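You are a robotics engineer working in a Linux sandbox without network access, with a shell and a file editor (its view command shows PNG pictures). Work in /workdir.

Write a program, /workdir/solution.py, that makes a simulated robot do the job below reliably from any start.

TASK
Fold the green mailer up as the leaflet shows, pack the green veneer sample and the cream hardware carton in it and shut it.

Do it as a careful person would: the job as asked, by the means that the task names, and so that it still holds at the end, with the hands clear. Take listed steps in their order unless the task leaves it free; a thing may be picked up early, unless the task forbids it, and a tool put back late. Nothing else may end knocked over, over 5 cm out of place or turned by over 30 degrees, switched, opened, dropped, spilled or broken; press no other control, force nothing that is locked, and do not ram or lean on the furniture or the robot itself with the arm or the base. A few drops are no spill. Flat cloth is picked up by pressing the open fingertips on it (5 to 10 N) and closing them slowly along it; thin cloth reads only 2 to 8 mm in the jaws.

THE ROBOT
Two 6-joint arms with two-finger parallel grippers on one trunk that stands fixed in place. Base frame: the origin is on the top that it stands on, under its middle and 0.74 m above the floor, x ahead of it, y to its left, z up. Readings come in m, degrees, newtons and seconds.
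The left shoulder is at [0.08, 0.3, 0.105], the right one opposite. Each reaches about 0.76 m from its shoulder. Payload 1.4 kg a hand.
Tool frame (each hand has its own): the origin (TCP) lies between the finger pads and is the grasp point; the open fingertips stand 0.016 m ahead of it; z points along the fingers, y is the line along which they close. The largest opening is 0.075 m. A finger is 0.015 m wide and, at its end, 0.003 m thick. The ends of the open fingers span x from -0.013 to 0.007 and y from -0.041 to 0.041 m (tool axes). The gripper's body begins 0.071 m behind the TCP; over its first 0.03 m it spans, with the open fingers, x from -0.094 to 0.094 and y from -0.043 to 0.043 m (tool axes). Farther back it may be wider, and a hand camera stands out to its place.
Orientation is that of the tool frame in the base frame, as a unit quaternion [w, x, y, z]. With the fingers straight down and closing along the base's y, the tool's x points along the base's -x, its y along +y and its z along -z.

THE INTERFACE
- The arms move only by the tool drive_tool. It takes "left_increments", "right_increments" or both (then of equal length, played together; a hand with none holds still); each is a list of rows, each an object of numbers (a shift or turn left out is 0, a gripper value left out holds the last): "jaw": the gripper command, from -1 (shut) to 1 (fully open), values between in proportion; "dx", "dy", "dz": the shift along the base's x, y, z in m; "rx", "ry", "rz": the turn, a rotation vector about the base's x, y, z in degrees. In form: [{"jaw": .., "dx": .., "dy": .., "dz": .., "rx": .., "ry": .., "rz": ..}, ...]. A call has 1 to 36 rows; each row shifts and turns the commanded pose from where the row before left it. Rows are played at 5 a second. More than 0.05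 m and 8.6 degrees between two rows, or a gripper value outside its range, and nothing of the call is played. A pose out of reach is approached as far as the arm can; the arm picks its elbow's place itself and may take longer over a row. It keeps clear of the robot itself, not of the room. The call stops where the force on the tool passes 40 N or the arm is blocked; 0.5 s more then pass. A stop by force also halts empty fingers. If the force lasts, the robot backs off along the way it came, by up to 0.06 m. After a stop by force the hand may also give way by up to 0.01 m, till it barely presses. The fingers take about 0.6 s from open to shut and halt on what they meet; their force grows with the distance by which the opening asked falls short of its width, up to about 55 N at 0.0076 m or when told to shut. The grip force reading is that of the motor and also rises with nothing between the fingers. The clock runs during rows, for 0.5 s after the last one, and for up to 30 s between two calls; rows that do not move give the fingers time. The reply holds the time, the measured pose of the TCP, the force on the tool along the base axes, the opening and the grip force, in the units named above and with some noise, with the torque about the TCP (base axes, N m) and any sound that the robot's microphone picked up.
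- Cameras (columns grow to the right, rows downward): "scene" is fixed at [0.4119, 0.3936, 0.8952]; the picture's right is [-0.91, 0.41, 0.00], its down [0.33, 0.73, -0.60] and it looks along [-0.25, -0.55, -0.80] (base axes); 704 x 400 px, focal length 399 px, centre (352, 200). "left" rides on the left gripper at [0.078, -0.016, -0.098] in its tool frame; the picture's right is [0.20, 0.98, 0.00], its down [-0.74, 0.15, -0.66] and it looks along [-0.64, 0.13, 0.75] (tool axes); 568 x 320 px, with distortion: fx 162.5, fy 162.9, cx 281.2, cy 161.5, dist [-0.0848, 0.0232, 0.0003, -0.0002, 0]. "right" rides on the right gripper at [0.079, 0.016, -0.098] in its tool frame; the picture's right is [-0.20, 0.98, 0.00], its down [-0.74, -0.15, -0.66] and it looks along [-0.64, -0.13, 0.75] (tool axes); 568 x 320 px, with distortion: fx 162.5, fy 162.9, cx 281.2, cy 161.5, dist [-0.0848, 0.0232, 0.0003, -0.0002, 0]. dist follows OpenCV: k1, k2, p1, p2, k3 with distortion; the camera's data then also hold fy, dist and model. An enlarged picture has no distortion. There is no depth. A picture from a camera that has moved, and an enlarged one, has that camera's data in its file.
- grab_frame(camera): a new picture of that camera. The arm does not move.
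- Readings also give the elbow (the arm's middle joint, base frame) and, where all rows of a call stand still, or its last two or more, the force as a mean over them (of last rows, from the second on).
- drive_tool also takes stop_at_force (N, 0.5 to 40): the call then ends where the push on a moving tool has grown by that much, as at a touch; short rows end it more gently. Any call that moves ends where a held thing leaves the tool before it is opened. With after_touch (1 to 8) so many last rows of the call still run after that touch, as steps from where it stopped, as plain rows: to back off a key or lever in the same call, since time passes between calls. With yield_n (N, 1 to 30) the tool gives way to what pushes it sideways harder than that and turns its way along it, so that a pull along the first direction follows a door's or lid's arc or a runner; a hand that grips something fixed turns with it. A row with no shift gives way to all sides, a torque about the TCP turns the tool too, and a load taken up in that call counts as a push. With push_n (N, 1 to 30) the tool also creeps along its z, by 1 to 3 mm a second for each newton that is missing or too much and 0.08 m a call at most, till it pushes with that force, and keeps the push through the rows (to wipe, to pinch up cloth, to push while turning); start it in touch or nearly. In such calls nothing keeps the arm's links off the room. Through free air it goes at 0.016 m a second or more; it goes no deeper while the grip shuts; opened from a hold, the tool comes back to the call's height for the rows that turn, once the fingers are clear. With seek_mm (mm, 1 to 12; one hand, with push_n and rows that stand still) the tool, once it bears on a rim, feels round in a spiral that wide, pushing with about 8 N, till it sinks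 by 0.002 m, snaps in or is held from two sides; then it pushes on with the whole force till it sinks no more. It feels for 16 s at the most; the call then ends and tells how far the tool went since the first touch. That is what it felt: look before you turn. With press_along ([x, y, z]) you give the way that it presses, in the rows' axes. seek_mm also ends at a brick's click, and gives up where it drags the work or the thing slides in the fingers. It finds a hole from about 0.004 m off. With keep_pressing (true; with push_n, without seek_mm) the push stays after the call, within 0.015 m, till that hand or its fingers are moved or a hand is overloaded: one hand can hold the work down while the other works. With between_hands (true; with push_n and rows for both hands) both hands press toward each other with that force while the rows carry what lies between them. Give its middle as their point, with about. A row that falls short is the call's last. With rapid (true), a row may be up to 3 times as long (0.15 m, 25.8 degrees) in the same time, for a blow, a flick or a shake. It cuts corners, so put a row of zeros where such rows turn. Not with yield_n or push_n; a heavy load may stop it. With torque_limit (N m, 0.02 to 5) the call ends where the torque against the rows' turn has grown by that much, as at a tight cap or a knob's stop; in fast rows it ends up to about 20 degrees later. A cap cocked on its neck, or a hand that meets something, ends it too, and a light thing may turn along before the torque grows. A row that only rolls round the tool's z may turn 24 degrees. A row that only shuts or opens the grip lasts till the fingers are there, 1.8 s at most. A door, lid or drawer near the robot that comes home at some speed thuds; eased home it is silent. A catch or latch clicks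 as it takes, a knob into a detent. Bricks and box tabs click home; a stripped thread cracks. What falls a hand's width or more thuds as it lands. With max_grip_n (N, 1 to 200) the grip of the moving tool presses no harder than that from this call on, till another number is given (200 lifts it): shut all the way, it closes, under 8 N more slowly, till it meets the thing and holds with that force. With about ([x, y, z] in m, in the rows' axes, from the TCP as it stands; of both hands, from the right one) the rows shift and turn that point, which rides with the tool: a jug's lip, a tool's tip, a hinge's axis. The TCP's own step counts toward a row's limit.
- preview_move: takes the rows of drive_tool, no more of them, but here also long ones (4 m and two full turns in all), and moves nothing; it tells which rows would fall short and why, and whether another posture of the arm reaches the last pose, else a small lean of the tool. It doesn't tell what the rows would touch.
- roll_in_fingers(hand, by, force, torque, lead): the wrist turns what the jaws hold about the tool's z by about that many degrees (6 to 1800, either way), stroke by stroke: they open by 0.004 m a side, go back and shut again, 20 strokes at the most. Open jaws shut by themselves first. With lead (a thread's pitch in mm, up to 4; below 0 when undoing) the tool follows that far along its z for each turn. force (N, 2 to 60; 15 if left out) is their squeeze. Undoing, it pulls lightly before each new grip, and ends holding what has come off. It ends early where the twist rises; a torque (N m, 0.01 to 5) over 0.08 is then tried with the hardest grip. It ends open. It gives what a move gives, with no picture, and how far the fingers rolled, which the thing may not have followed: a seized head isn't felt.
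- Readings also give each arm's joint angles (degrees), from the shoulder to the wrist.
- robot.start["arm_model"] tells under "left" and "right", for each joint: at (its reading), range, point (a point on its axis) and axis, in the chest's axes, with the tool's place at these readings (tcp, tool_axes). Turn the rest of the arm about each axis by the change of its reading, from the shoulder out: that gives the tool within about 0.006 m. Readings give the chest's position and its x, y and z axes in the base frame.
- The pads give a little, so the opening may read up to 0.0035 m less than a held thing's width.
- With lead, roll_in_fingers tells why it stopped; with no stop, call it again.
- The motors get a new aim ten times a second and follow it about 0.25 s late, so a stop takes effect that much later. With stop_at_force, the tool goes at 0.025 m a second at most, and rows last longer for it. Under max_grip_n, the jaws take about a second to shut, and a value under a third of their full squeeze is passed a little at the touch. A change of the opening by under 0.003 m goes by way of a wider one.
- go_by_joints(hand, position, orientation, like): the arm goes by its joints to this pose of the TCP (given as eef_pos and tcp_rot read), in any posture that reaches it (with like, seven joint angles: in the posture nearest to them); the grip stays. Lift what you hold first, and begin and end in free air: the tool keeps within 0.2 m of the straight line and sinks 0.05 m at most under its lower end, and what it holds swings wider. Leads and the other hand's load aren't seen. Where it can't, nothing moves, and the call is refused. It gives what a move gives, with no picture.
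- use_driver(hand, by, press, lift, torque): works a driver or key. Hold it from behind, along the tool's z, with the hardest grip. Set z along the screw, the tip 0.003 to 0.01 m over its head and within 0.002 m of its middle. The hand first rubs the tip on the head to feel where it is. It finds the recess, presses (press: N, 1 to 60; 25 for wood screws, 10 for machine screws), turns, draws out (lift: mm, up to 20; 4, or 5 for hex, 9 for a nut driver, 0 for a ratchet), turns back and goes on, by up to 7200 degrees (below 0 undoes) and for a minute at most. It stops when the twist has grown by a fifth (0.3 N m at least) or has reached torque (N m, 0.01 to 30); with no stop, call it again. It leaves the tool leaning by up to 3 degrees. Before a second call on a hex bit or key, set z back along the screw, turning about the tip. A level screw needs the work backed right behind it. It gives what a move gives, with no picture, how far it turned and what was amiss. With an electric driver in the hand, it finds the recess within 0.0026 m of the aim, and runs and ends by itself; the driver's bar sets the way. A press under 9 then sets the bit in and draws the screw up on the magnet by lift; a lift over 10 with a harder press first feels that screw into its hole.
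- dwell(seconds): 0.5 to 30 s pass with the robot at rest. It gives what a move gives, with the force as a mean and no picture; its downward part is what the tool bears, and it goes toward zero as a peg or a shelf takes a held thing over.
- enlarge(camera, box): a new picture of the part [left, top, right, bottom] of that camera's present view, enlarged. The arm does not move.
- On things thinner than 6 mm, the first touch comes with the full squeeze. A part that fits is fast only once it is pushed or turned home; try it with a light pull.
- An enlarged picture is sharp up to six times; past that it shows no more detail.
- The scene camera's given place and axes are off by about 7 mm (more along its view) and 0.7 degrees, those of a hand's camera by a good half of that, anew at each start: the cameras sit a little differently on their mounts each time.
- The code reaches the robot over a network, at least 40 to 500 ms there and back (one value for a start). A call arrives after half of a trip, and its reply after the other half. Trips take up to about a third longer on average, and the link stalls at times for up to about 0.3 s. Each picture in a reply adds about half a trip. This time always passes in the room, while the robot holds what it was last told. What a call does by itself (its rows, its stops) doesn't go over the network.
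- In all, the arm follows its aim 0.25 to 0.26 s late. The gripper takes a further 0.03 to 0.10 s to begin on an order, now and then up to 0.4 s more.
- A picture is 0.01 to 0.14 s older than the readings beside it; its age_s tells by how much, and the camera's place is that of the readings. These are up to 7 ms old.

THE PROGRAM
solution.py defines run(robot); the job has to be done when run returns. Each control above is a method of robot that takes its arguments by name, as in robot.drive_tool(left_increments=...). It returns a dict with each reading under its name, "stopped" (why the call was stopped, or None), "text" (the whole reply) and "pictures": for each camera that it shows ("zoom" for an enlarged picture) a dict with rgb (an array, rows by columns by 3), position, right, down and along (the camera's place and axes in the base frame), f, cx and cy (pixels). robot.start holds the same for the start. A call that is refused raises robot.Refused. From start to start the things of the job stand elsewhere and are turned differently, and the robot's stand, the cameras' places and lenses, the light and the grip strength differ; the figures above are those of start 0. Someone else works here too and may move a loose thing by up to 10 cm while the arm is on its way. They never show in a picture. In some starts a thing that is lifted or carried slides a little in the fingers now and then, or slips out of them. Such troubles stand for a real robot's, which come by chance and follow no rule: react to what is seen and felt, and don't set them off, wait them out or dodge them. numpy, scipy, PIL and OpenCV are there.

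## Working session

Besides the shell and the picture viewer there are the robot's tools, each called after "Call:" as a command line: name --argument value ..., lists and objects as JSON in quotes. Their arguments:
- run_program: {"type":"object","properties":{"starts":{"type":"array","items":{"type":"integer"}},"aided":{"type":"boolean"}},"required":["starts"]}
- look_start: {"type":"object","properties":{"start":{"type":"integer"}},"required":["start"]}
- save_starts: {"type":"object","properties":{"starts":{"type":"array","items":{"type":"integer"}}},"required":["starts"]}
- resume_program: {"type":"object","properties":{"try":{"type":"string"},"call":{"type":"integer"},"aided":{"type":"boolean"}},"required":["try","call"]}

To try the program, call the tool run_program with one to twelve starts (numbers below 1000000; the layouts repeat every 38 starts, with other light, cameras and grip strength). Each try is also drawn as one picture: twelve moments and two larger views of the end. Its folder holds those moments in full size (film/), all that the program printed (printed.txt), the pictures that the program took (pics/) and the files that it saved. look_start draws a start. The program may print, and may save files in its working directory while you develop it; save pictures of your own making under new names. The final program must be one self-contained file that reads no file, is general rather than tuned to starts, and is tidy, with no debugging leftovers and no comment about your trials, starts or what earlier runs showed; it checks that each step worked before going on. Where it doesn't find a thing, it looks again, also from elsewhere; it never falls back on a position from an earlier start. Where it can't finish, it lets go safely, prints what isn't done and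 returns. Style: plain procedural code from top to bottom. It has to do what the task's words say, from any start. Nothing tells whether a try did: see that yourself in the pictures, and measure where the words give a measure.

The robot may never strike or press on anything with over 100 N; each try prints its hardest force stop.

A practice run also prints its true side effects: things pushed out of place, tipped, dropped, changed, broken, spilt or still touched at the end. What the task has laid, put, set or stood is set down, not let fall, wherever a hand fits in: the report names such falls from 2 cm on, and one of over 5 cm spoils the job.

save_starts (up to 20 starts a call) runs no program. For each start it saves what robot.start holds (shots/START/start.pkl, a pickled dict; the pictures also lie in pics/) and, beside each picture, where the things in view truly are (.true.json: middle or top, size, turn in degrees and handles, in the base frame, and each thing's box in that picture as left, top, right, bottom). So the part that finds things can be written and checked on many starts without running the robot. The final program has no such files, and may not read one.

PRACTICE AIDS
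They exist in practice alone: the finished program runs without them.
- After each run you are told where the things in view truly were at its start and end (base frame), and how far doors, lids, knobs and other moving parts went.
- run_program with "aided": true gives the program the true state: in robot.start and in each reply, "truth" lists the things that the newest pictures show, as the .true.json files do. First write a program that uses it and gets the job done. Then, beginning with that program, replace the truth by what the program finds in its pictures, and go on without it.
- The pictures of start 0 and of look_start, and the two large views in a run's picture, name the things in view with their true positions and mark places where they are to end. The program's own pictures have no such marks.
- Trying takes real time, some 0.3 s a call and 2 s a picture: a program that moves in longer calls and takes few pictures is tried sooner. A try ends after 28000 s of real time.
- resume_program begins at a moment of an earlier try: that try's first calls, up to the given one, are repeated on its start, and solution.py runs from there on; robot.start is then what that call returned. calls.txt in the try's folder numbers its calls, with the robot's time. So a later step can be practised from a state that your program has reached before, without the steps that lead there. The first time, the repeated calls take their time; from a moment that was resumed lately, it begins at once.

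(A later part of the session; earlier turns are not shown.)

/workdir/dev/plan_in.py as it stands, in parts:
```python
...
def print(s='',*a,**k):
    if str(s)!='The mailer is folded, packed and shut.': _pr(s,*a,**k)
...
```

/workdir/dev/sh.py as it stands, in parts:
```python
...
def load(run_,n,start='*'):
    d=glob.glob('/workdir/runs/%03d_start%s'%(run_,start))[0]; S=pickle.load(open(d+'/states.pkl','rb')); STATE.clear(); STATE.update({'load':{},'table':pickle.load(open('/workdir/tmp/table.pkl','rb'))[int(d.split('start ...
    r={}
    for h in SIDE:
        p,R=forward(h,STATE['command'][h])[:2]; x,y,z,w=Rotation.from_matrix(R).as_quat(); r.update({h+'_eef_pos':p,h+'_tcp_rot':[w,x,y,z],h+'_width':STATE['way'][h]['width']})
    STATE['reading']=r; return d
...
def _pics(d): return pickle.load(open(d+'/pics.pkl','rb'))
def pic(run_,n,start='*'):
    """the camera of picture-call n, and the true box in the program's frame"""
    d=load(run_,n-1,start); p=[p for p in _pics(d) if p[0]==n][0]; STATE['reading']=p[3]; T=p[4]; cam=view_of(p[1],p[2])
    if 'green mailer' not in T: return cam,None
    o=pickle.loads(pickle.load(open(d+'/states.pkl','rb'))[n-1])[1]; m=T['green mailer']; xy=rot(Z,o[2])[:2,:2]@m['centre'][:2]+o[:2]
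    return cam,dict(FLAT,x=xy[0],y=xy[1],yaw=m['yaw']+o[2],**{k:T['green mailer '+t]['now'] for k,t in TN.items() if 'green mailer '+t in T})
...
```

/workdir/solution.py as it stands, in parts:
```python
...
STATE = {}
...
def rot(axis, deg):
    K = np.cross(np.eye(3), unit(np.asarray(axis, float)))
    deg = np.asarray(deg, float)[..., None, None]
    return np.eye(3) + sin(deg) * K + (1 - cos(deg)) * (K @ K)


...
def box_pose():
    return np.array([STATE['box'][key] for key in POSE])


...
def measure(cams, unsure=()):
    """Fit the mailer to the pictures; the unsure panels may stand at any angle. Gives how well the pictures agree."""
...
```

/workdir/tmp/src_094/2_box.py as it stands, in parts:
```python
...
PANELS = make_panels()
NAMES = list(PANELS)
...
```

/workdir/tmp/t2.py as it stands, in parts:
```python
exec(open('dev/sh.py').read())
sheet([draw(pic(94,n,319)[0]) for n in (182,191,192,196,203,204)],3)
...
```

View /workdir/tmp/a.png

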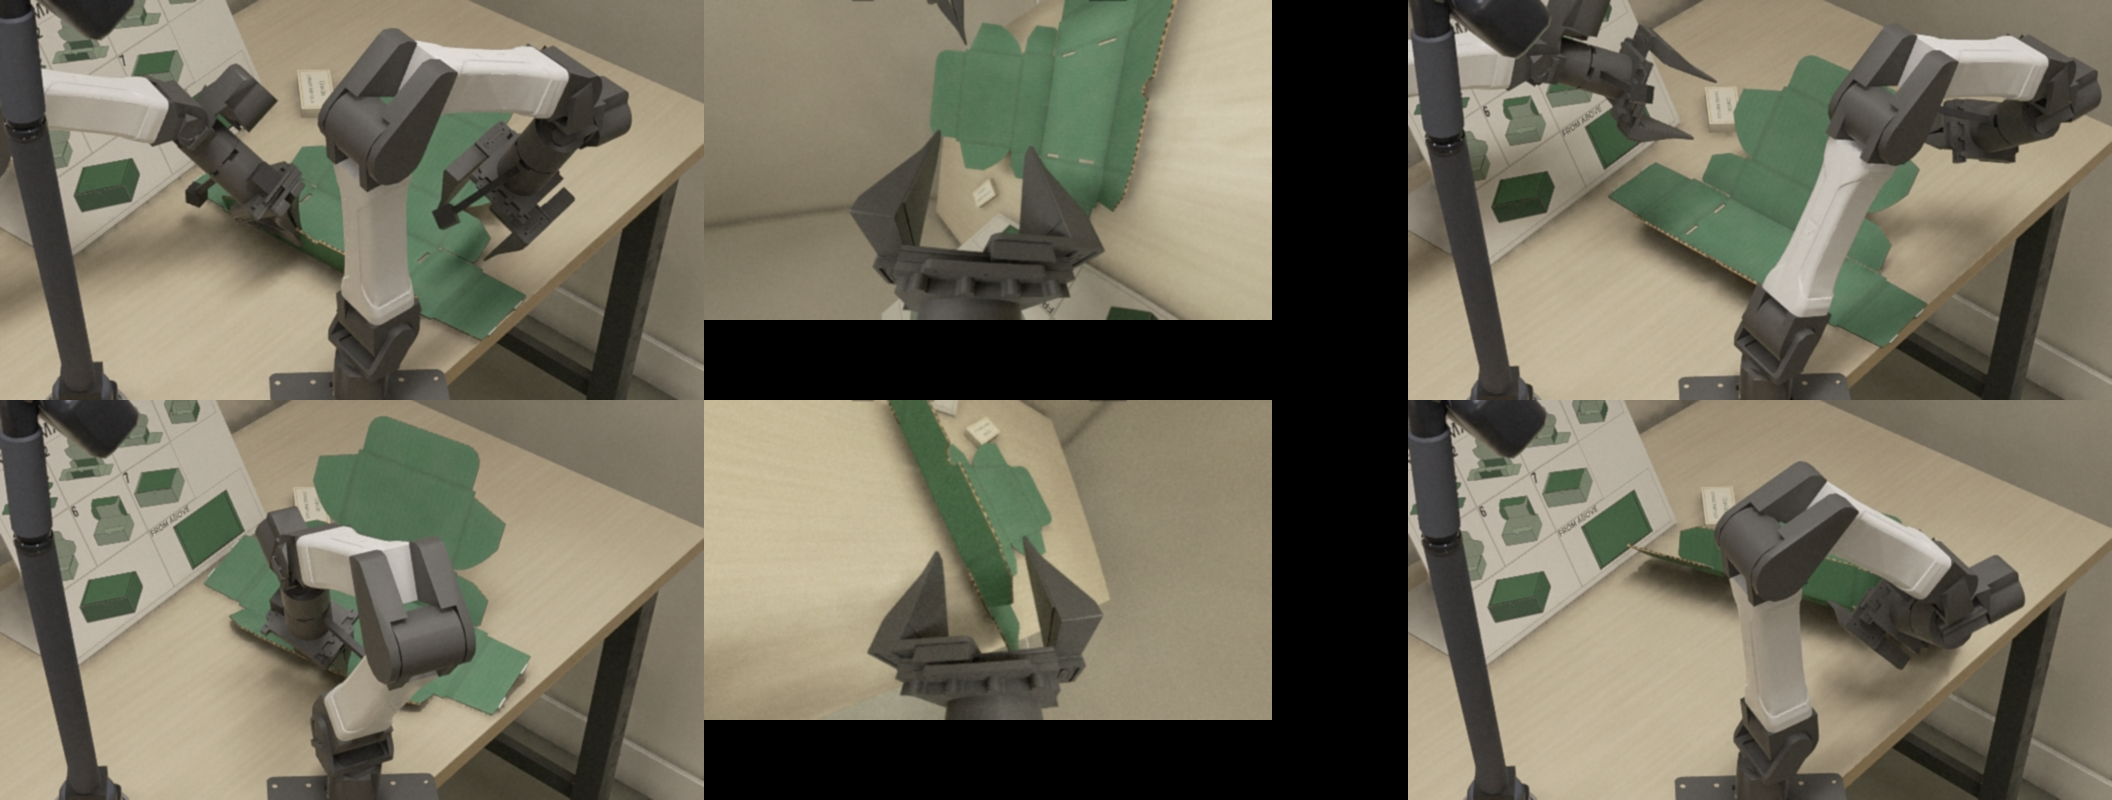

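View /workdir/tmp/b.png

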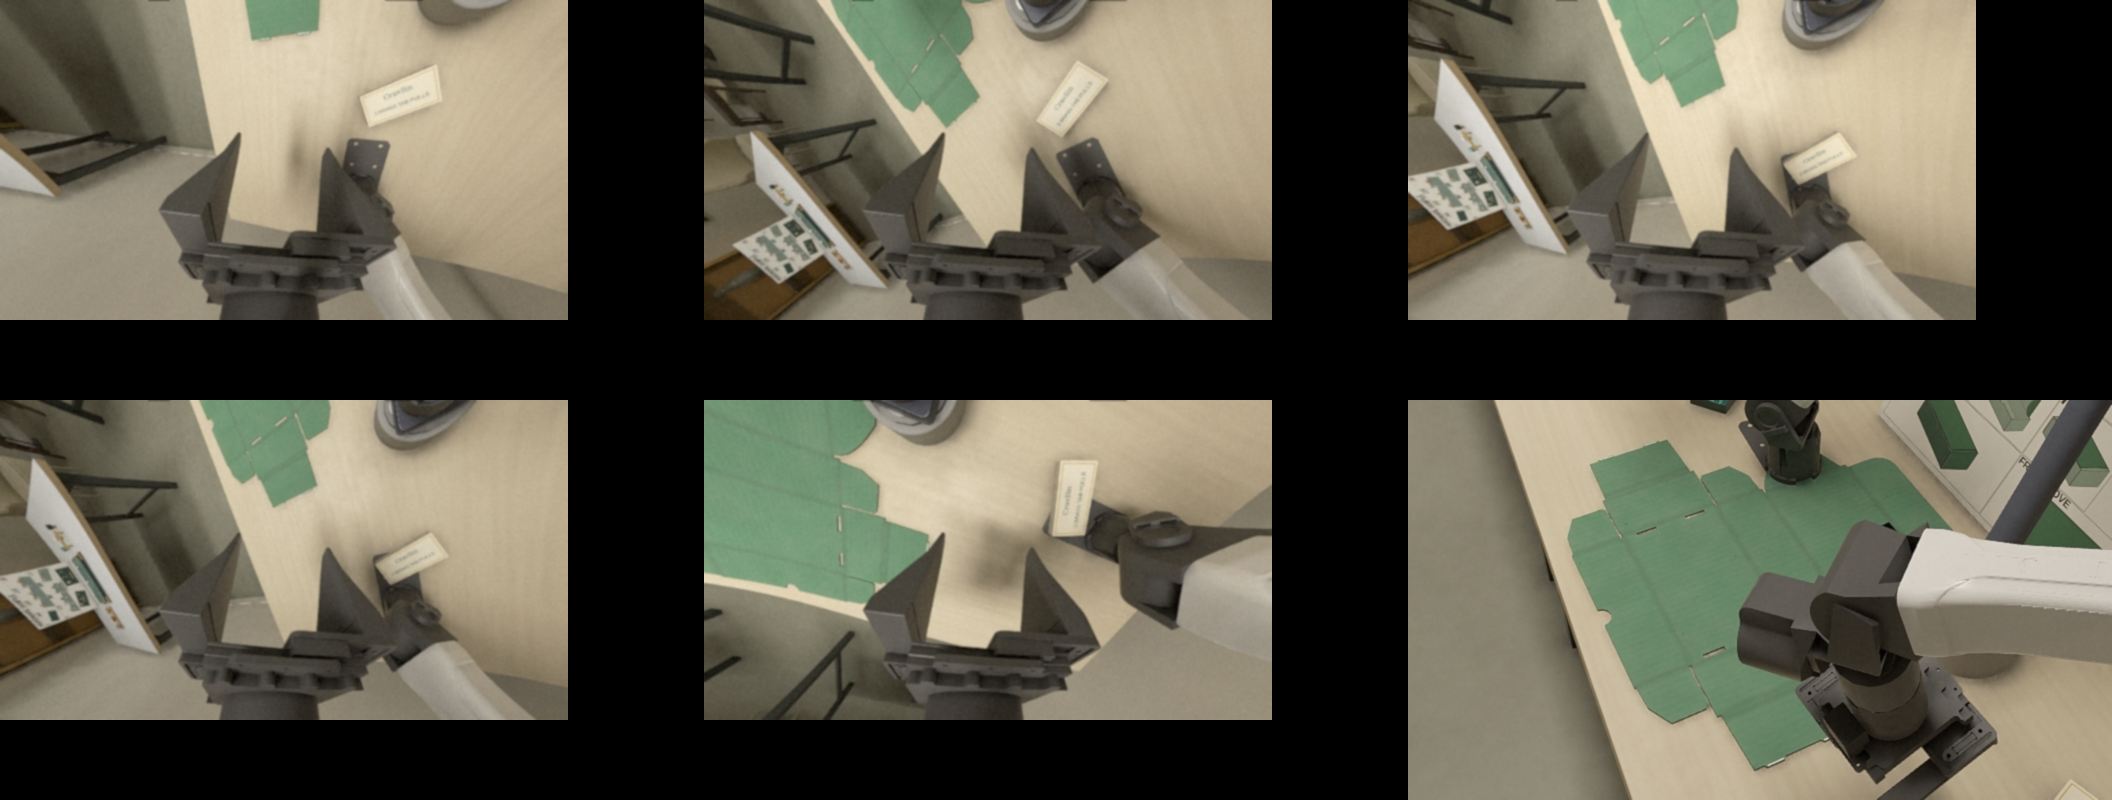

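```bash
cd /workdir; sed -n '/^def panel_frames/,/^def /p;/^def measure(/,/^def /p;/^def lying_at/,/^def /p;/^def press_path/,/^def /p;/^def box_pose/,/^def /p' solution.py; grep -n -A4 "^FLAT\|^HULL\|^POSE" solution.py; sed -n '/^def edge_motion/,$p' src/4_see.py; for s in 315 316 323; do ./lt 094 $s | grep -o "#[0-9]*ro[a-z]*[+-]\|heard: [a-z, ]*\|#[0-9]*sewa[a-z]*[+-]" | tr '\n' ' '; echo; done; for f in runs/09[0-4]_*/log.txt; do grep -B2 -A3 "drag1[67]" $f | grep -a "loc\|drag" | head -4 | tr -d '\n' | sed "s|^|\n$f|" ; done | cut -c1-170
```

```text
def lying_at(pose, box):
    return dict(box, x=pose[0], y=pose[1], yaw=pose[2])


def panel_frames(box):
def panel_frames(box):
    """Where each panel is: the turn and shift from the flat blank's axes to the base frame."""
    frames = {'base': (rot(Z, box['yaw']), np.array([box['x'], box['y'], 0]))}
    for name in NAMES[1:]:
        panel = PANELS[name]
        R, t = frames[panel['parent']]
        turn = rot(panel['axis'], box[name])
        frames[name] = (R @ turn, t + R @ (panel['hinge'] - turn @ panel['hinge']))
    return frames


def beyond_outline(name, points):
def box_pose():
    return np.array([STATE['box'][key] for key in POSE])


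def at_pose(ways, pose):
def press_path(hold, far_forward):
    """Shut fingers come down on the bottom, from over the front wall; far forward, they leave room for the back wall to lean in."""
    u, v, heading, lean, force = (0.06, -0.023, 110, 60, 16) if far_forward else (0.03, 0.005, hold[2] - 10, 68, 12)
    R = on_panel(grip(0, 0, heading, 1 if far_forward and hold[2] != 125 else -1), 'front', front=lean)['R']
    press = mirrored([step([u, v, CARD + 0.002], R, 0, 0, -force * Z, 0.01)], hold[1])[0]
    return [dict(backed_off(press, 0.09, Z), pace=0.03), dict(backed_off(press, 0.018, Z), pace=0.02),
            backed_off(press, 0.002, Z), press, press]


def wing_catch(heading):
def measure(cams, unsure=()):
    """Fit the mailer to the pictures; the unsure panels may stand at any angle. Gives how well the pictures agree."""
    free = dict({name: 8 if name in unsure else 2 for name in NAMES[1:] if abs(STATE['box'][name]) > 3 or name in unsure + ('lid',)},
                x=0.006, y=0.006, yaw=2.5)
    before, best = STATE['box'], -1
    for names, far in ((unsure, False), (unsure + POSE, False), (unsure + POSE, True), (tuple(free), False)):
        box, fitted, _ = fit_box(match_green(before, cams, names, far), cams, free, (10, 6, 4, 3, 3))
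        if agreement(fitted) > best:
            STATE['box'], best = box, agreement(fitted)
        if best > 0.7 and names != unsure:
            break
    return best


def look(*unsure, hand=None):
192:HULL = np.array([[1, 40, 7, 1], [1, -40, 7, 1], [-1, 50, -57, 2], [-1, -50, -57, 2], [-78, 55, -55, 1], [-78, -55, -55, 1],
193-                 [-28, -7, -86, 26], [-63, 0, -102, 15], [-46, 0, -168, 19], [54, -12, -116, 2], [89, -19, -108, 1]]) / 1000
194-
195-
196-def make_panels():
--
230:POSE = ('x', 'y', 'yaw')
231:FLAT = dict({name: 0.0 for name in NAMES[1:]}, x=0.0, y=0.0, yaw=0.0)
232-
233-
234-def lying_at(pose, box):
235-    return dict(box, x=pose[0], y=pose[1], yaw=pose[2])
def edge_motion(frames, cam, names, k, P, uv, normal):
    """How the outline moves along its normals in the picture with each named value, and with the camera's shift and turn."""
    grad = np.stack([((project(cam, P + 1e-4 * e) - uv) * normal).sum(1) * 1e4 for e in np.eye(3)], 1)
    J = np.zeros((len(k), len(names)))
    for i, name in enumerate(names):
        if name in 'xy':
            J[:, i] = grad[:, 'xy'.index(name)]
            continue
        R, t = frames.get(name, frames['base'])
        axis, at = (Z, t) if name == 'yaw' else (R @ PANELS[name]['axis'], t + R @ PANELS[name]['hinge'])
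        J[:, i] = np.radians((np.cross(axis, P - at) * grad).sum(1)) * MOVED_BY.get(name, MOVED_BY['base'])[k]
    return J, -np.c_[grad, np.radians(np.cross(P - cam['pivot'], grad))]


def slack(cam, points):
    """How far (pixels) the outline may be off at the points, since the card is thick and not quite flat."""
    return np.hypot(0.8, 0.001 * cam['fx'] / ((points - cam['p']) @ cam['R'][:, 2]))


def fit_box(box, cams, free, reaches=(24, 16, 10, 6, 4, 3, 3)):
    """Adjust the values named in free (name -> how far it may be off), and each camera, to the pictures."""
    box, cams, names = dict(box), [dict(c) for c in cams], list(free)
    sigma = np.r_[[free[n] for n in names], np.ravel([c['sigma'] for c in cams])]
    total = np.zeros(len(sigma))
    for reach in reaches:
        frames = panel_frames(box)
        rows, offsets = [np.zeros((0, len(sigma)))], [np.zeros(0)]
        for j, cam in enumerate(cams):
            k, P, uv, normal = outline_in_view(frames, cam)
            off = edge_offsets(cam, uv, normal, reach) if len(k) else np.zeros(0)
            cam['misses'] = off / slack(cam, P)
            J = np.zeros((len(k), len(sigma)))
            J[:, :len(names)], J[:, len(names) + 6 * j:][:, :6] = edge_motion(frames, cam, names, k, P, uv, normal)
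            rows.append((J / slack(cam, P)[:, None])[np.isfinite(off)])
            offsets.append(cam['misses'][np.isfinite(off)])
        J, off = np.vstack(rows) * sigma, np.concatenate(offsets)
        step = np.zeros(len(sigma))
        for scale in (reach / 2, reach / 3, reach / 5, reach / 5):
            w = 0.25 / (1 + ((off - J @ step) / max(scale, 0.6)) ** 2) ** 2 / max(1, reach / 4) ** 2
            H = J.T @ (J * w[:, None]) + np.eye(len(sigma))
            step = np.linalg.solve(H, J.T @ (w * off) - total)
        total += step
        step = step * sigma
        for name, d in zip(names, step):
            box[name] += d
        for cam, d in zip(cams, step[len(names):].reshape(-1, 6)):
            turn = turn_of(d[3:])
            cam['p'], cam['R'] = cam['pivot'] + d[:3] + turn @ (cam['p'] - cam['pivot']), turn @ cam['R']
            cam['pivot'] = cam['pivot'] + d[:3]
    return box, cams, np.linalg.inv(H) * np.outer(sigma, sigma)


def hand_camera(cam):
    """Set a hand's camera where the arm's errors, as far as they are known, put it."""
    error = STATE['error'][cam['name']]
    p, R = true_forward(cam['name'], cam['q'])[:2]
    return dict(cam, p=p + R @ (cam['mount'][0] + error[6:9]), R=R @ turn_of(error[9:12]) @ cam['mount'][1], pivot=p)


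def view_of(name, picture):
    """A picture with its camera's corrected place, and the balls of the robot that may hide things in it."""
    cam = dict(camera_of(picture), name=name, sigma=[0.002 if name == 'scene' else 0.0008] * 3 + [0.15] * 3,
               robot=np.vstack([POST] + [arm_balls(hand, joints(hand), opening(hand)) for hand in SIDE]))
    if name == 'scene':
        p, R = STATE.setdefault('scene', (cam['p'], cam['R']))
        return dict(cam, p=p, R=R, pivot=p)
    p, R = read_pose(name)
    mount = STATE['mount'].setdefault(name, ((cam['p'] - p) @ R, Rotation.from_matrix(R.T @ cam['R']).as_matrix()))
    return hand_camera(dict(cam, q=joints(name), mount=mount))


def snap(name):
    """A new picture; it is taken again if the hand has not yet come to rest."""
    for _ in range(3):
        picture = STATE['robot'].grab_frame(camera=name)['pictures'][name]
        cam = view_of(name, picture)
        if name == 'scene' or np.linalg.norm(turn_between(read_pose(name)[1] @ cam['mount'][1], camera_of(picture)['R'])) < 0.27:
            break
        STATE['reading'] = STATE['robot'].dwell(seconds=0.8)
    return cam


def agreement(cams):
    """The share of the expected outline that was found in the pictures."""
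    misses = np.concatenate([cam['misses'] for cam in cams])
    return (abs(misses) < 1.2).sum() / (len(misses) + 10)


def solve_errors(sightings, places):
    """Find both arms' errors, and the mailer's places, from where the hands' cameras saw it."""
    hands = list(SIDE)
    spread = np.r_[ERROR_SPREAD, ERROR_SPREAD, [0.03, 0.03, 5] * len(places)]
    guess = np.r_[ERROR_GUESS, ERROR_GUESS, np.ravel(places)]
    values = np.r_[STATE['error'][hands[0]], STATE['error'][hands[1]], np.ravel(places)]
    for round_ in range(6):
        H, g = np.diag(spread ** -2.0), (guess - values) / spread ** 2
        for cam, k, seen_p, seen_R, doubt in sightings:
            x, y, yaw = values[34 + 3 * k:][:3]
            now, middle = hand_camera(cam), np.array([x, y, 0])
            p, R, joint_places, axes = true_forward(cam['name'], cam['q'])
            turn = rot(Z, yaw) @ seen_R @ now['R'].T
            miss = np.r_[middle + rot(Z, yaw) @ seen_p + turn @ (p - now['p']) - p, turn_between(np.eye(3), turn)]

            def turning(about, at):
                return np.c_[np.radians(np.cross(about, p - at)), about].T
            J = np.zeros((6, len(values)))
            J[:, 17 * hands.index(cam['name']):][:, :17] = np.c_[
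                turning(axes, joint_places), np.r_[R, 0 * R], turning(R.T, now['p']), np.eye(6, 3),
                turning(np.eye(2, 3), foot_of(cam['name']))]
            J[:, 34 + 3 * k:][:, :3] = -np.c_[np.eye(6, 2), turning(Z[None], middle)]
            weight = np.linalg.inv(doubt + np.diag([0.0005] * 3 + [0.1] * 3) ** 2)
            if round_ > 1:
                weight /= 1 + miss @ weight @ miss / 12
            H += J.T @ weight @ J
            g += J.T @ weight @ miss
        values = values + np.linalg.solve(H, g)
        STATE['error'] = {hands[0]: values[:17], hands[1]: values[17:34]}
    return values[34:].reshape(-1, 3)


#278rofiwao+ heard: click, click  #337rosewao- heard: click, click  #352sewao- #362sewao+ 
#321rofiwao+ heard: click, click  #382rosewao- heard: click, click  #411sewao- #426sewao+ 
#289rofiwao- heard: click, click  #354rosewao+ heard: click, click  #374sewao+ #389sewao- 

runs/090_start16/log.txt loc#53 h [ -0.  17. 103.] e [-1.  1. -1.] drag17(-6,0) loc#60 h [ -5.  16. 102.] e [-3.  1. -0.]
runs/090_start3/log.txt drag17(-2,-4) loc#55 h [ 64. -30. 111.] e [-2. -2.  0.] drag17(-8,-6) loc#59 h [ 57. -35. 112.] e [1. 1. 0.]
runs/090_start45/log.txt drag16(10,-10) loc#420 v [  8.   7. 154.] e [ 2.  0. -0.]
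runs/090_start50/log.txt drag17(-12,-2) loc#53 h [ 48. -61.  75.] e [4. 2. 0.]
runs/091_start16/log.txt loc#53 h [ -0.  16. 104.] e [-1. -1.  0.] drag17(-6,0) loc#58 h [ -6.  16. 103.] e [-3. -1. -0.]
runs/091_start18/log.txt loc#49 h [ 4. 13. 27.] e [-0. -3.  0.] drag17(4,-4) loc#56 h [ 8.  9. 26.] e [-0. -2. -0.]
runs/091_start21/log.txt drag17(12,2) loc#53 h [ 19.  48. 156.] e [4. 1. 1.]
runs/092_start201/log.txt loc#83 v [  4. -27.  95.] e [-207. -374.  -87.] drag16(-10,12)TROUBLE#83 no hand can slide it drag loc#117 v [  6. -26. 101.] e [-187. -368.  -8
runs/092_start202/log.txt drag17(-10,-2) loc#66 h [ 49. -62.  74.] e [-1.  1. -0.]
runs/092_start206/log.txt loc#43 h [ -1.  17. 103.] e [-1. -0. -1.] drag17(-6,0) loc#48 h [ -6.  16. 102.] e [-2.  1. -0.]
runs/092_start209/log.txt loc#43 h [  2.  50. 140.] e [-1.  0. -1.] drag16(4,0) loc#50 v [ 18. -17. 121.] e [-2. -0. -1.]
runs/092_start213/log.txt loc#38 h [ 6. 14. 73.] e [-2. -3.  0.] drag17(6,-4) loc#43 h [12. 10. 73.] e [ 0. -1.  0.] drag16(0,-4)
runs/093_start301/log.txt loc#346 v [-14.  45.  -1.] drag16(0,4) loc#353 v [-15.  49.  -0.]
runs/093_start305/log.txt loc#53 h [-0. 13. 62.] drag17(-6,2) loc#57 h [-6. 14. 62.]
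runs/093_start307/log.txt drag17(-2,-2) loc#77 h [ 56. -33. 112.]
runs/093_start309/log.txt drag17(4,-2) loc#465 h [ 9. 10. 29.]
runs/094_start312/log.txt loc#43 h [14. 17. 49.] drag17(4,0) loc#56 h [19. 18. 49.]
runs/094_start315/log.txt drag17(-10,-16) loc#57 h [ 48. -42.  79.]
runs/094_start316/log.txt drag17(-12,-2) loc#65 h [ 55. -65.  74.] drag17(-8,2) loc#73 h [ 47. -64.  74.]
runs/094_start318/log.txt drag16(2,0) loc#452 v [ 17.  44. 141.]
runs/094_start320/log.txt drag17(-6,0) loc#112 h [ -6.  16. 103.]
runs/094_start322/log.txt loc#39 h [ 4. 13. 27.] drag17(6,-4) loc#48 h [ 4. 22. 22.] drag17(12,0)
runs/094_start323/log.txt loc#44 h [  2.  50. 141.] drag16(4,0) loc#49 v [ 18. -17. 122.]
```

```bash
cd /workdir; grep -n "FLAT" solution.py | cut -c1-150; sed -n '/^def match_green/,/^def /p' solution.py
python3 - <<'E'
def sub(f,a,b):
    t=open(f).read(); assert t.count(a)==1,(f,a,t.count(a)); open(f,'w').write(t.replace(a,b))
sub('src/2_box.py',"x=0.0, y=0.0, yaw=0.0)","x=0.0, y=0.0, yaw=0.0, tipped=0.0)")
sub('src/2_box.py',"""    frames = {'base': (rot(Z, box['yaw']), np.array([box['x'], box['y'], 0]))}
    for name in NAMES[1:]:
        panel = PANELS[name]
        R, t = frames[panel['parent']]
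        turn = rot(panel['axis'], box[name])
        frames[name] = (R @ turn, t + R @ (panel['hinge'] - turn @ panel['hinge']))
    return frames
""","""    def swung(frame, panel, angle):
        (R, t), turn = frame, rot(panel['axis'], angle)
        return R @ turn, t + R @ (panel['hinge'] - turn @ panel['hinge'])
    lying = rot(Z, box['yaw']), np.array([box['x'], box['y'], 0])
    frames = {'base': swung(lying, PANELS['back'], -box['tipped']) if box['tipped'] else lying}
    for name in NAMES[1:]:
        frames[name] = swung(frames[PANELS[name]['parent']], PANELS[name], box[name])
    return frames
""")
sub('dev/sh.py',"    r={}\n","    r={}; STATE['box'].setdefault('tipped',0.)\n")
E
cat > tmp/t3.py <<'E'
exec(open('dev/sh.py').read())
tip=int(sys.argv[1])
load(94,199,319); before=dict(STATE['box']); ims=[]
for ns in ((203,204),(206,203,204),(220,221),(191,192)):
    cams=[pic(94,n,319)[0] for n in ns]
    STATE['box']=dict(before,tipped=tip,back=tip); t=time.time()
    s=measure(cams,('front',)); print(ns,tip,'%.2f'%s,box_pose(),round(STATE['box']['front']),round(STATE['box']['back']),'%.1fs'%(time.time()-t),flush=True)
E
(timeout 50 python3 tmp/t3.py 46 & timeout 50 python3 tmp/t3.py 53; wait)
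```

```text
231:FLAT = dict({name: 0.0 for name in NAMES[1:]}, x=0.0, y=0.0, yaw=0.0)
864:    distance = card_distance(panel_frames(FLAT), spots)
880:                              1 - cv2.dilate(silhouette(cam, lying_at(blank, FLAT)), np.ones((7, 7)))) for cam in cams]
1031:    return placed([way], *panel_frames(dict(FLAT, **angles))[name])[0]
1587:        STATE.update(box=lying_at(seen, FLAT), places=[seen])
1599:    R, t = panel_frames(match_green(lying_at(seen, FLAT), close, POSE))['base']
2206:    frames = panel_frames(FLAT)
2380:DBG=dict(tt={},T={},pics=[],n=0,states={},off=np.zeros(3),old=dict(FLAT),v=0,cpu=time.time())
2390:    return dict(FLAT,x=m['centre'][0],y=m['centre'][1],yaw=m['yaw'],**{n:T['green mailer '+t]['now'] for n,t in TN.items() if 'green mailer '+t i
def match_green(box, cams, names, far=False):
    """Change the named values till the mailer covers the green in the pictures best; it may have moved far."""
    views = []
    for cam in cams:
        scale = min(1, 300 * np.linalg.norm(cam['p'] - [box['x'], box['y'], 0]) / cam['fx'])
        green = np.tanh((greenness(cam['rgb']) - 0.085) / 0.04) * clear_view(cam)
        if STATE['packed']:
            contents = project(cam, put(lattice([-0.08, 0.08], [-0.045, 0.045], [0.015, 0.04]), box_pose()))
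            cv2.fillConvexPoly(green, cv2.convexHull(contents.astype(np.int32)), 0)
        views.append((cam, scale, cv2.resize(green, None, fx=scale, fy=scale, interpolation=cv2.INTER_AREA)))

    def cover(trial):
        total = sum(green[silhouette(cam, trial, scale) > 0].sum() for cam, scale, green in views)
        return total - 0.25 * sum(abs(trial[name] - box[name]) * (1000 if name in 'xy' else 1) for name in box)
    shifts = lattice(*[np.arange(-6, 7) * 0.02] * 2, range(-30, 31, 15)) if far else [0 * Z]
    best = max((lying_at(shift + [box[name] for name in POSE], box) for shift in shifts), key=cover)
    for size in (4, 2, 2, 1):
        for name in names:
            values = best[name] + size * (0.0025 if name in 'xy' else 1.5) * np.arange(-3, 4)
            if name in PANELS and size > 1:
                values = np.r_[best[name], 0:115:8]
            best = max((dict(best, **{name: value}) for value in values), key=cover)
    return best


def find_item(cam, name, spots):
(203, 204) 46 0.84 [   0.364   -0.368 -117.652] 49 49 0.4s
(203, 204) 53 0.48 [   0.35    -0.363 -117.47 ] 39 58 2.0s
(206, 203, 204) 46 0.54 [   0.366   -0.366 -117.864] 49 50 3.0s
(220, 221) 46 0.76 [   0.364   -0.367 -117.291] 49 48 0.3s
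(206, 203, 204) 53 0.29 [   0.361   -0.353 -121.762] 89 56 3.0s
(191, 192) 46 0.15 [   0.251   -0.283 -132.991] 63 46 2.0s
(220, 221) 53 0.47 [   0.369   -0.369 -117.654] 20 55 2.0s
(191, 192) 53 0.08 [   0.272   -0.306 -125.743] -6 53 2.0s
```

```bash
cd /workdir; for s in 316 317 318 320 323 312; do ./lt 094 $s | sed 's/stopped in row/st/g; s/heard: //g' | cut -c1-1300; done; grep -ah "stopped in\|fell short\|blocked" runs/094_*/log.txt | cut -c1-230
```

```text
316: ! 41 st 4 (right hand): the force on the tool pa E#43 A MOVE WAS CUT SHORT drag17(-12,-2) drag17(-8,2) #73rafrwa ! 75 st 19 (right hand): the force on the tool p E#77 A MOVE WAS CUT SHORT #86rafrwa drag3(0,-2) #91rafrwa ! 93 st 11 (right hand): the force on the tool p E#95 A MOVE WAS CUT SHORT #104rafrwa #113rafrwa #119rafrwa #155rabawa #169ovbawa #197ovbawa #205foeaf- #225foeab- #242foeaf+ #260foeab+ #271raflo- #296raflo+ #321rofiwao+ l#353 l 0.69 ! 364 click, click #369stw- #382rosewao- ! 407 click, click #411sewao- #426sewao+ #443puin #468puin E#491 THE LOAD HAS SLIPPED OUT OF THE JAWS #508puin #544fowiw+ #559fowiw- #583lali #600shli END#614 t1632 real2560
317: E#55 THE LOAD HAS SLIPPED OUT OF THE JAWS #64rafrwa drag3(2,10) ! 66 st 11 (right hand): the force on the tool p E#68 A MOVE WAS CUT SHORT #77rafrwa drag3(4,6) #82rafrwa #88rafrwa #94rafrwa #144rabawa #161foeaf- #181foeab- #187foeaf+ #204foeab+ #210raflo+ #224raflo- #245rofiwao- ! 284 click, click #289rosewao+ ! 303 click, click #307sewao+ ! 310 st 16 (right hand): the force on the tool  E#312 A MOVE WAS CUT SHORT #322sewao+ #335sewao- #357puin #389puin #411fowiw- #425fowiw+ #446lali #461shli END#475 t1163 real1947
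318: #48rafrwa drag3(0,6) #54rafrwa #60rafrwa #66rafrwa #75rafrwa drag3(3,-8) drag3(3,-8) drag3(3,-8) drag3(3,-7) drag3(3,-7) drag3(3,-7) drag3(3,-7) drag3(3,-7) l#166 l 0.69 #188rabawa #208ovbawa drag3(-2,8) ! 246 the right forearm leant on something, up to 8 N #251foeaf+ #275foeab+ #281foeaf- #294foeab- #305raflo- #319raflo+ #339rofiwao- l#385 r 0.67 ! 395 click, click #400rosewao+ ! 410 click, click #414sewao+ #427sewao- #444puin drag16(2,0) #483puin E#502 THE RIGHT ARM CANNOT REACH A POSE #512puin #544fowiw- #558fowiw+ #579lali #589shli END#603 t1702 real2661
320: drag17(-6,0) #119rafrwa #130rafrwa #138rafrwa drag3(0,10) #143rafrwa #149rafrwa drag3(0,8) #154rafrwa #162rafrwa drag3(0,4) #168rafrwa ! 170 st 14 (left hand): the force on the tool p E#172 A MOVE WAS CUT SHORT #186rafrwa #192rafrwa #203rafrwa ! 205 st 15 (left hand): the force on the tool p E#207 A MOVE WAS CUT SHORT #221rafrwa #237rafrwa #310rabawa l#326 r 0.69 #326ovbawa #344foeaf+ #353foeab+ l#366 r 0.64 l#369 r 0.55 l#372 r 0.60 #372foeaf- #390foeab- #396raflo- #417raflo+ #438rofiwao+ ! 477 click, click l#482 r 0.68 #482rosewao- ! 496 click, click #500sewao- #519sewao+ l#540 r 0.49 l#543 r 0.56 l#548 r 0.46 E#548 THE MAILER DOES NOT LOOK AS EXPECTED l#557 r 0.37 l#562 r 0.45 l#565 r 0.50 E#565 THE MAILER DOES NOT LOOK AS EXPECTED #575puin #619puin ! 627 right hand out of reach (row 8: the arm would meet the E#628 A MOVE WAS CUT SHORT ! 634 right hand out of reach (row 1: the arm would meet the #643puin #678fowiw+ #706fowiw- #730lali #740shli END#754 t1960 real2941
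323: drag16(4,0) #56rafrwa drag3(2,-4) #62rafrwa #71rafrwa ! 73 st 23 (left hand): the force on the tool pa E#75 A MOVE WAS CUT SHORT #84rafrwa #93rafrwa #154rabawa #170foeaf+ #196foeab+ #213foeaf- #230foeab- #241raflo- #263raflo+ #289rofiwao- ! 336 click, click #341stw+ #354rosewao+ ! 369 click, click #374sewao+ #389sewao- #407puin #439puin #468fowiw- #483fowiw+ #509lali #524shli END#540 t1478 real2454
312: drag17(4,0) #65rafrwa drag3(4,14) #70rafrwa #76rafrwa #85rafrwa #91rafrwa #144rabawa #159ovbawa #175foeaf- #188foeab- #194foeaf+ #211foeab+ #222raflo+ #238raflo- #254rofiwao- ! 289 click, click #294rosewao+ ! 308 click, click #312sewao+ E#320 A MOVE WAS CUT SHORT #330sewao+ #341sewao- #360puin #389puin #409fowiw- #423fowiw+ #444lali #461shli END#475 t1128 real1950
  ! 78 stopped in row 36 (right hand): the held thing left the tool
  ! 315 stopped in row 12 (right hand): the held thing left the tool
  ! 318 stopped in row 1 (right hand): the held thing left the tool
  ! 79 stopped in row 36 (right hand): the held thing left the tool
  ! 94 stopped in row 8 (right hand): the held thing left the tool
  ! 318 stopped in row 11 (right hand): the held thing left the tool
  ! 295 stopped in row 12 (right hand): the held thing left the tool
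  ! 71 stopped in row 35 (right hand): the held thing left the tool
  ! 80 stopped in row 19 (right hand): the held thing left the tool
  ! 355 stopped in row 12 (left hand): the held thing left the tool
  ! 41 stopped in row 4 (right hand): the force on the tool passed its limit at 40 N 
  ! 75 stopped in row 19 (right hand): the force on the tool passed its limit at 40 N 
  ! 93 stopped in row 11 (right hand): the force on the tool passed its limit at 40 N 
  ! 106 stopped in row 33 (right hand): the held thing left the tool
  ! 489 heard: thud | stopped in row 16 (right hand): the held thing left the tool
  ! 53 stopped in row 3 (right hand): the held thing left the tool
  ! 66 stopped in row 11 (right hand): the force on the tool passed its limit at 40 N 
  ! 310 stopped in row 16 (right hand): the force on the tool passed its limit at 40 N 
  ! 328 stopped in row 12 (right hand): the held thing left the tool
  ! 350 stopped in row 12 (left hand): the held thing left the tool
  ! 68 stopped in row 19 (left hand): the held thing left the tool
  ! 437 stopped in row 12 (left hand): the held thing left the tool
  ! 63 stopped in row 10 (right hand): the force on the tool passed its limit at 40 N 
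  ! 93 stopped in row 30 (right hand): the held thing left the tool
  ! 49 stopped in row 36 (right hand): the arm was blocked
  ! 52 stopped in row 3 (right hand): the arm was blocked
  ! 55 stopped in row 2 (right hand): the arm was blocked
  ! 58 stopped in row 3 (right hand): the arm was blocked
  ! 66 stopped in row 10 (right hand): the arm was blocked
  ! 69 stopped in row 3 (right hand): the arm was blocked
  ! 89 stopped in row 11 (right hand): the arm was blocked
  ! 95 stopped in row 8 (right hand): the arm was blocked
  ! 98 stopped in row 3 (right hand): the arm was blocked
  ! 102 stopped in row 6 (right hand): the arm was blocked
  ! 105 stopped in row 3 (right hand): the arm was blocked
  ! 170 stopped in row 14 (left hand): the force on the tool passed its limit at 40 N 
  ! 179 stopped in row 36 (right hand): the arm was blocked
  ! 182 stopped in row 3 (right hand): the arm was blocked
  ! 194 stopped in row 33 (left hand): the held thing left the tool
  ! 197 stopped in row 3 (right hand): the arm was blocked
  ! 205 stopped in row 15 (left hand): the force on the tool passed its limit at 40 N 
  ! 214 stopped in row 5 (right hand): the arm was blocked
  ! 217 stopped in row 3 (right hand): the arm was blocked
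  ! 244 stopped in row 2 (left hand): the held thing left the tool
  ! 379 stopped in row 9 (right hand): the arm was blocked
  ! 382 stopped in row 3 (right hand): the arm was blocked
  ! 404 stopped in row 5 (right hand): the arm was blocked
  ! 407 stopped in row 3 (right hand): the arm was blocked
  ! 512 stopped in row 12 (left hand): the held thing left the tool
  ! 590 stopped in row 16 (right hand): the arm was blocked
  ! 593 stopped in row 3 (right hand): the arm was blocked
  ! 596 stopped in row 11 (right hand): the arm was blocked
  ! 600 stopped in row 2 (right hand): the arm was blocked
  ! 603 stopped in row 3 (right hand): the arm was blocked
  ! 51 stopped in row 33 (left hand): the held thing left the tool
  ! 80 stopped in row 32 (right hand): the held thing left the tool
  ! 64 stopped in row 36 (left hand): the held thing left the tool
  ! 73 stopped in row 23 (left hand): the force on the tool passed its limit at 40 N 
  ! 86 stopped in row 18 (left hand): the held thing left the tool
  ! 382 stopped in row 12 (right hand): the held thing left the tool
```

```bash
cd /workdir; sed -n 1,45p runs/094_start320/log.txt | cut -c1-150; grep -ac "was blocked" runs/09[1-4]_*/log.txt | grep -v ":0"; cat > tmp/t4.py <<'E'
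exec(open('dev/sh.py').read())
for n in (48,49,52,66,89,179,379,590):
    load(94,n,320); print(n,STATE['command']['right'],STATE['way']['right']['p'],'rest',STATE['rest']['right'], 'left',STATE['way']['left']['p'])
print('leaflet',STATE['leaflet'],'table',STATE['table'])
for p in _pics('/workdir/runs/094_start320'):
    if 46<p[0]<72: print(p[0],p[1],p[3]['right_joint angles'],p[3]['right_eef_pos'],p[3]['right_contact_force'])
E
timeout 50 python3 tmp/t4.py; sed -n '/^def choose_rest/,/^def /p;/^def rest(/,/^def /p;/^def play(/,/^def /p;/^def settle(/,/^def /p' solution.py
```

```text
 cal#32 r 5 off [0. 0. 0.]
 cal#45 l 10 off [0. 0. 0.]
  ! 49 stopped in row 36 (right hand): the arm was blocked
  ! 52 stopped in row 3 (right hand): the arm was blocked
  ! 55 stopped in row 2 (right hand): the arm was blocked
  ! 58 stopped in row 3 (right hand): the arm was blocked
  ! 66 stopped in row 10 (right hand): the arm was blocked
  ! 69 stopped in row 3 (right hand): the arm was blocked
 loc#78 v [  3. -48. 167.]
 loc#86 h [ -0.  17. 104.]
 plan l13(24,-13,-66) 1 100
  ! 89 stopped in row 11 (right hand): the arm was blocked
  .92 mo180 r[0 0 1]F[ 1 -1  1]w52 
  .93 mo185 r[ 2  0 -2]F[ 0  0 -2]w52 
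  .94 ri161 r[ 0  0 -2]F[ 1 -2 -1]w52 
  ! 95 stopped in row 8 (right hand): the arm was blocked
  ! 98 stopped in row 3 (right hand): the arm was blocked
  .101 mo190 r[-1  0  2]F[-1  0  2]w52 
  ! 102 stopped in row 6 (right hand): the arm was blocked
  ! 105 stopped in row 3 (right hand): the arm was blocked
  .107 mo200 r[ 1  0 -1]F[ 0 -1  0]w62 
 moved#107 v r
 drag17(-6,0)
  .110 dr802 l[-1 -2 -2]F[-1 -1  0]w0 
 loc#112 h [ -6.  16. 103.]
  .114 mo180 l[ 0 -1  1]F[1 0 2]w48 
  .115 mo185 l[ 1 -2 -4]F[1 1 0]w48 
  .116 ri161 l[ 1 -2 -3]F[ 1  0 -1]w48 
  .118 mo190 l[-2  0  1]F[-1 -1  2]w48 
  .119 mo200 l[-1 -1 -2]F[ 1 -1 -1]w62 
 moved#119 h l
>#119 raise_front_wall 
 l#124 r 0.94 M20,-15,102 
  .127 ra850 r[ 0  1 -2]F[-1  2 -2]w75 
 l#130 r 0.95 M19,-15,102 
>#130 raise_front_wall 
  .133 ra850 r[ 0  1 -1]F[-1  0  0]w75 
 l#138 r 0.95 M19,-15,102 
>#138 raise_front_wall 
 drag3(0,10)
  .140 dr802 r[ 0  3 -2]F[0 0 0]w0 
 l#143 r 0.95 M19,-13,101 
>#143 raise_front_wall 
  .146 ra850 r[ 0  2 -1]F[ 0  1 -1]w75 
 l#149 r 0.96 M18,-13,101 
runs/091_start16/log.txt:26
runs/091_start6/log.txt:3
runs/092_start206/log.txt:2
runs/093_start303/log.txt:3
runs/093_start307/log.txt:5
runs/093_start311/log.txt:4
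runs/094_start320/log.txt:25
48 [ -0.196  -2.84  103.004  79.943 129.206 -61.97 ] [ 0.278 -0.434  0.197] rest [-40 -30 105  75  90   0] left [0.185 0.422 0.22 ]
49 [-126.905  -41.749  120.461   68.077   95.248   95.658] [ 0.278 -0.434  0.197] rest [-40 -30 105  75  90   0] left [0.185 0.422 0.22 ]
52 [-126.905  -41.749  120.461   68.077   95.248   95.658] [ 0.278 -0.434  0.197] rest [-40 -30 105  75  90   0] left [0.185 0.422 0.22 ]
66 [-124.133    0.62   104.53    76.216   69.019  -27.325] [ 0.072 -0.451  0.141] rest [-40 -30 105  75  90   0] left [0.185 0.422 0.22 ]
89 [-90.512 -13.867 139.547  44.897  92.948 -75.656] [ 0.026 -0.478  0.068] rest [-40 -30 105  75  90   0] left [0.185 0.422 0.22 ]
179 [ 154.724  -33.155  139.104   54.779  129.272 -107.378] [ 0.191 -0.393  0.203] rest [-40 -30 105  75  90   0] left [0.264 0.02  0.089]
379 [ 86.211  -2.216 132.712   1.772 111.881  -9.068] [ 0.134 -0.01   0.091] rest [-40 -30 105  75  90   0] left [0.184 0.423 0.22 ]
590 [-96.692  -4.768 120.764  54.673  93.343 -95.821] [ 0.081 -0.571  0.16 ] rest [-40 -30 105  75  90   0] left [0.184 0.423 0.22 ]
leaflet [-0.132 -0.143 89.839] table [ 0.346 -0.156 89.649]
48 right [-0.5, -2.7, 0.0, 102.9, 79.9, 128.7, -61.6] [0.2969, -0.4363, 0.2053] [-1.2, -0.4, -1.5]
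61 right [-134.4, -43.9, 0.0, 121.3, 67.5, 93.3, 104.6] [-0.0644, -0.4742, 0.2154] [-0.6, 0.7, 1.3]
63 right [-56.1, -18.5, 0.0, 120.3, 75.7, 134.3, 58.0] [0.0832, -0.495, 0.1442] [-1.4, 0.9, -1.0]
65 right [-56.1, -18.5, 0.0, 119.9, 75.7, 134.3, 58.0] [0.0842, -0.4959, 0.1459] [-0.1, 1.0, -0.6]
def settle(hand):
    """Command the hand's pose outright, so that the next shifts start from a known pose."""
    p, R = forward(hand, STATE['command'][hand])[:2]
    x, y, z, w = Rotation.from_matrix(R).as_quat()
    with suppress(STATE['robot'].Refused):
        STATE['reading'] = STATE['robot'].go_by_joints(hand=hand, position=p.tolist(), orientation=[w, x, y, z],
                                                       like=np.insert(STATE['command'][hand], 2, 0).tolist())


def stand_still():
def play(tracks, **options):
    """Send each hand's postures and openings, one a row. The move goes on if card gives way in the jaws or a free arm only lags."""
    for hand, (q, widths) in tracks.items():
        if joint_room(q[-1]) < 0 or joint_room(q).min() < min(0, joint_room(STATE['command'][hand])) - 0.5:
            raise Trouble('the %s arm cannot reach a pose' % hand)
    tracks = in_short_rows(tracks)
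    done, count = 0, len(tracks[hand][0])
    while done < count:
        rows = {hand + '_increments': rows_for(hand, q[done:done + 36], widths[done:done + 36]) for hand, (q, widths) in tracks.items()}
        reply = STATE['reading'] = STATE['robot'].drive_tool(**rows, **options)
        STATE['clicks'] += reply['text'].count('click')
        unloaded = only_lags(reply) and max(np.linalg.norm(reply[hand + '_contact_force']) for hand in tracks) < 20
        gave_way = re.search(r'row (\d+).*(held thing left%s)' % ('|blocked' * bool(unloaded)), reply['stopped'] or '')
        slipped = any(opening(hand) < least for hand, least in STATE['grips'].items())
        if slipped or reply['stopped'] and not gave_way or 'out of reach' in reply['text']:
            stand_still()
            raise Trouble('the load has slipped out of the jaws' if slipped else 'a move was cut short')
        done = min(count, done + (int(gave_way[1]) if gave_way else 36))
        for hand, (q, widths) in tracks.items():
            STATE['command'][hand] = q[done - 1]
        if gave_way:
            take_up_again()


def move_hands(paths, rest=0, **options):
def choose_rest(hand):
    """A posture with the hand high, out of the way and far from the room's wall."""
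    q = lattice((-40, -25, -10, 15, -60), (-30, -15, -50, 0), (105, 85), [75], [90], [0])
    arm = arm_balls(hand, q, OPEN)[..., :3]
    toward_wall = np.maximum(seen_from('table', arm)[1], seen_from('leaflet', arm)[1] + 0.44).max(-1)
    caution = 0.02 if STATE['sightings'] else 0.3
    merit = np.minimum(arm_room(hand, q, OPEN), 0.03) - caution * np.maximum(toward_wall - 0.52, 0) - 0.003 * (q[:, 1] < -40)
    STATE['rest'][hand] = q[merit.argmax()]


def rest(hand):
def rest(hand):
    """Take the hand out of the way; where the other hand bars its way and holds nothing, that one goes first."""
    if abs(STATE['command'][hand] - STATE['rest'][hand]).max() > 3:
        barred = not STATE['hold'] and not route(hand, STATE['rest'][hand], OPEN)
        for arm in [OTHER[hand]] * barred + [hand]:
            travel(arm, way_at(arm, STATE['rest'][arm]))


def viewpoints(hand, target, farthest=0.45, steepest=60):
```

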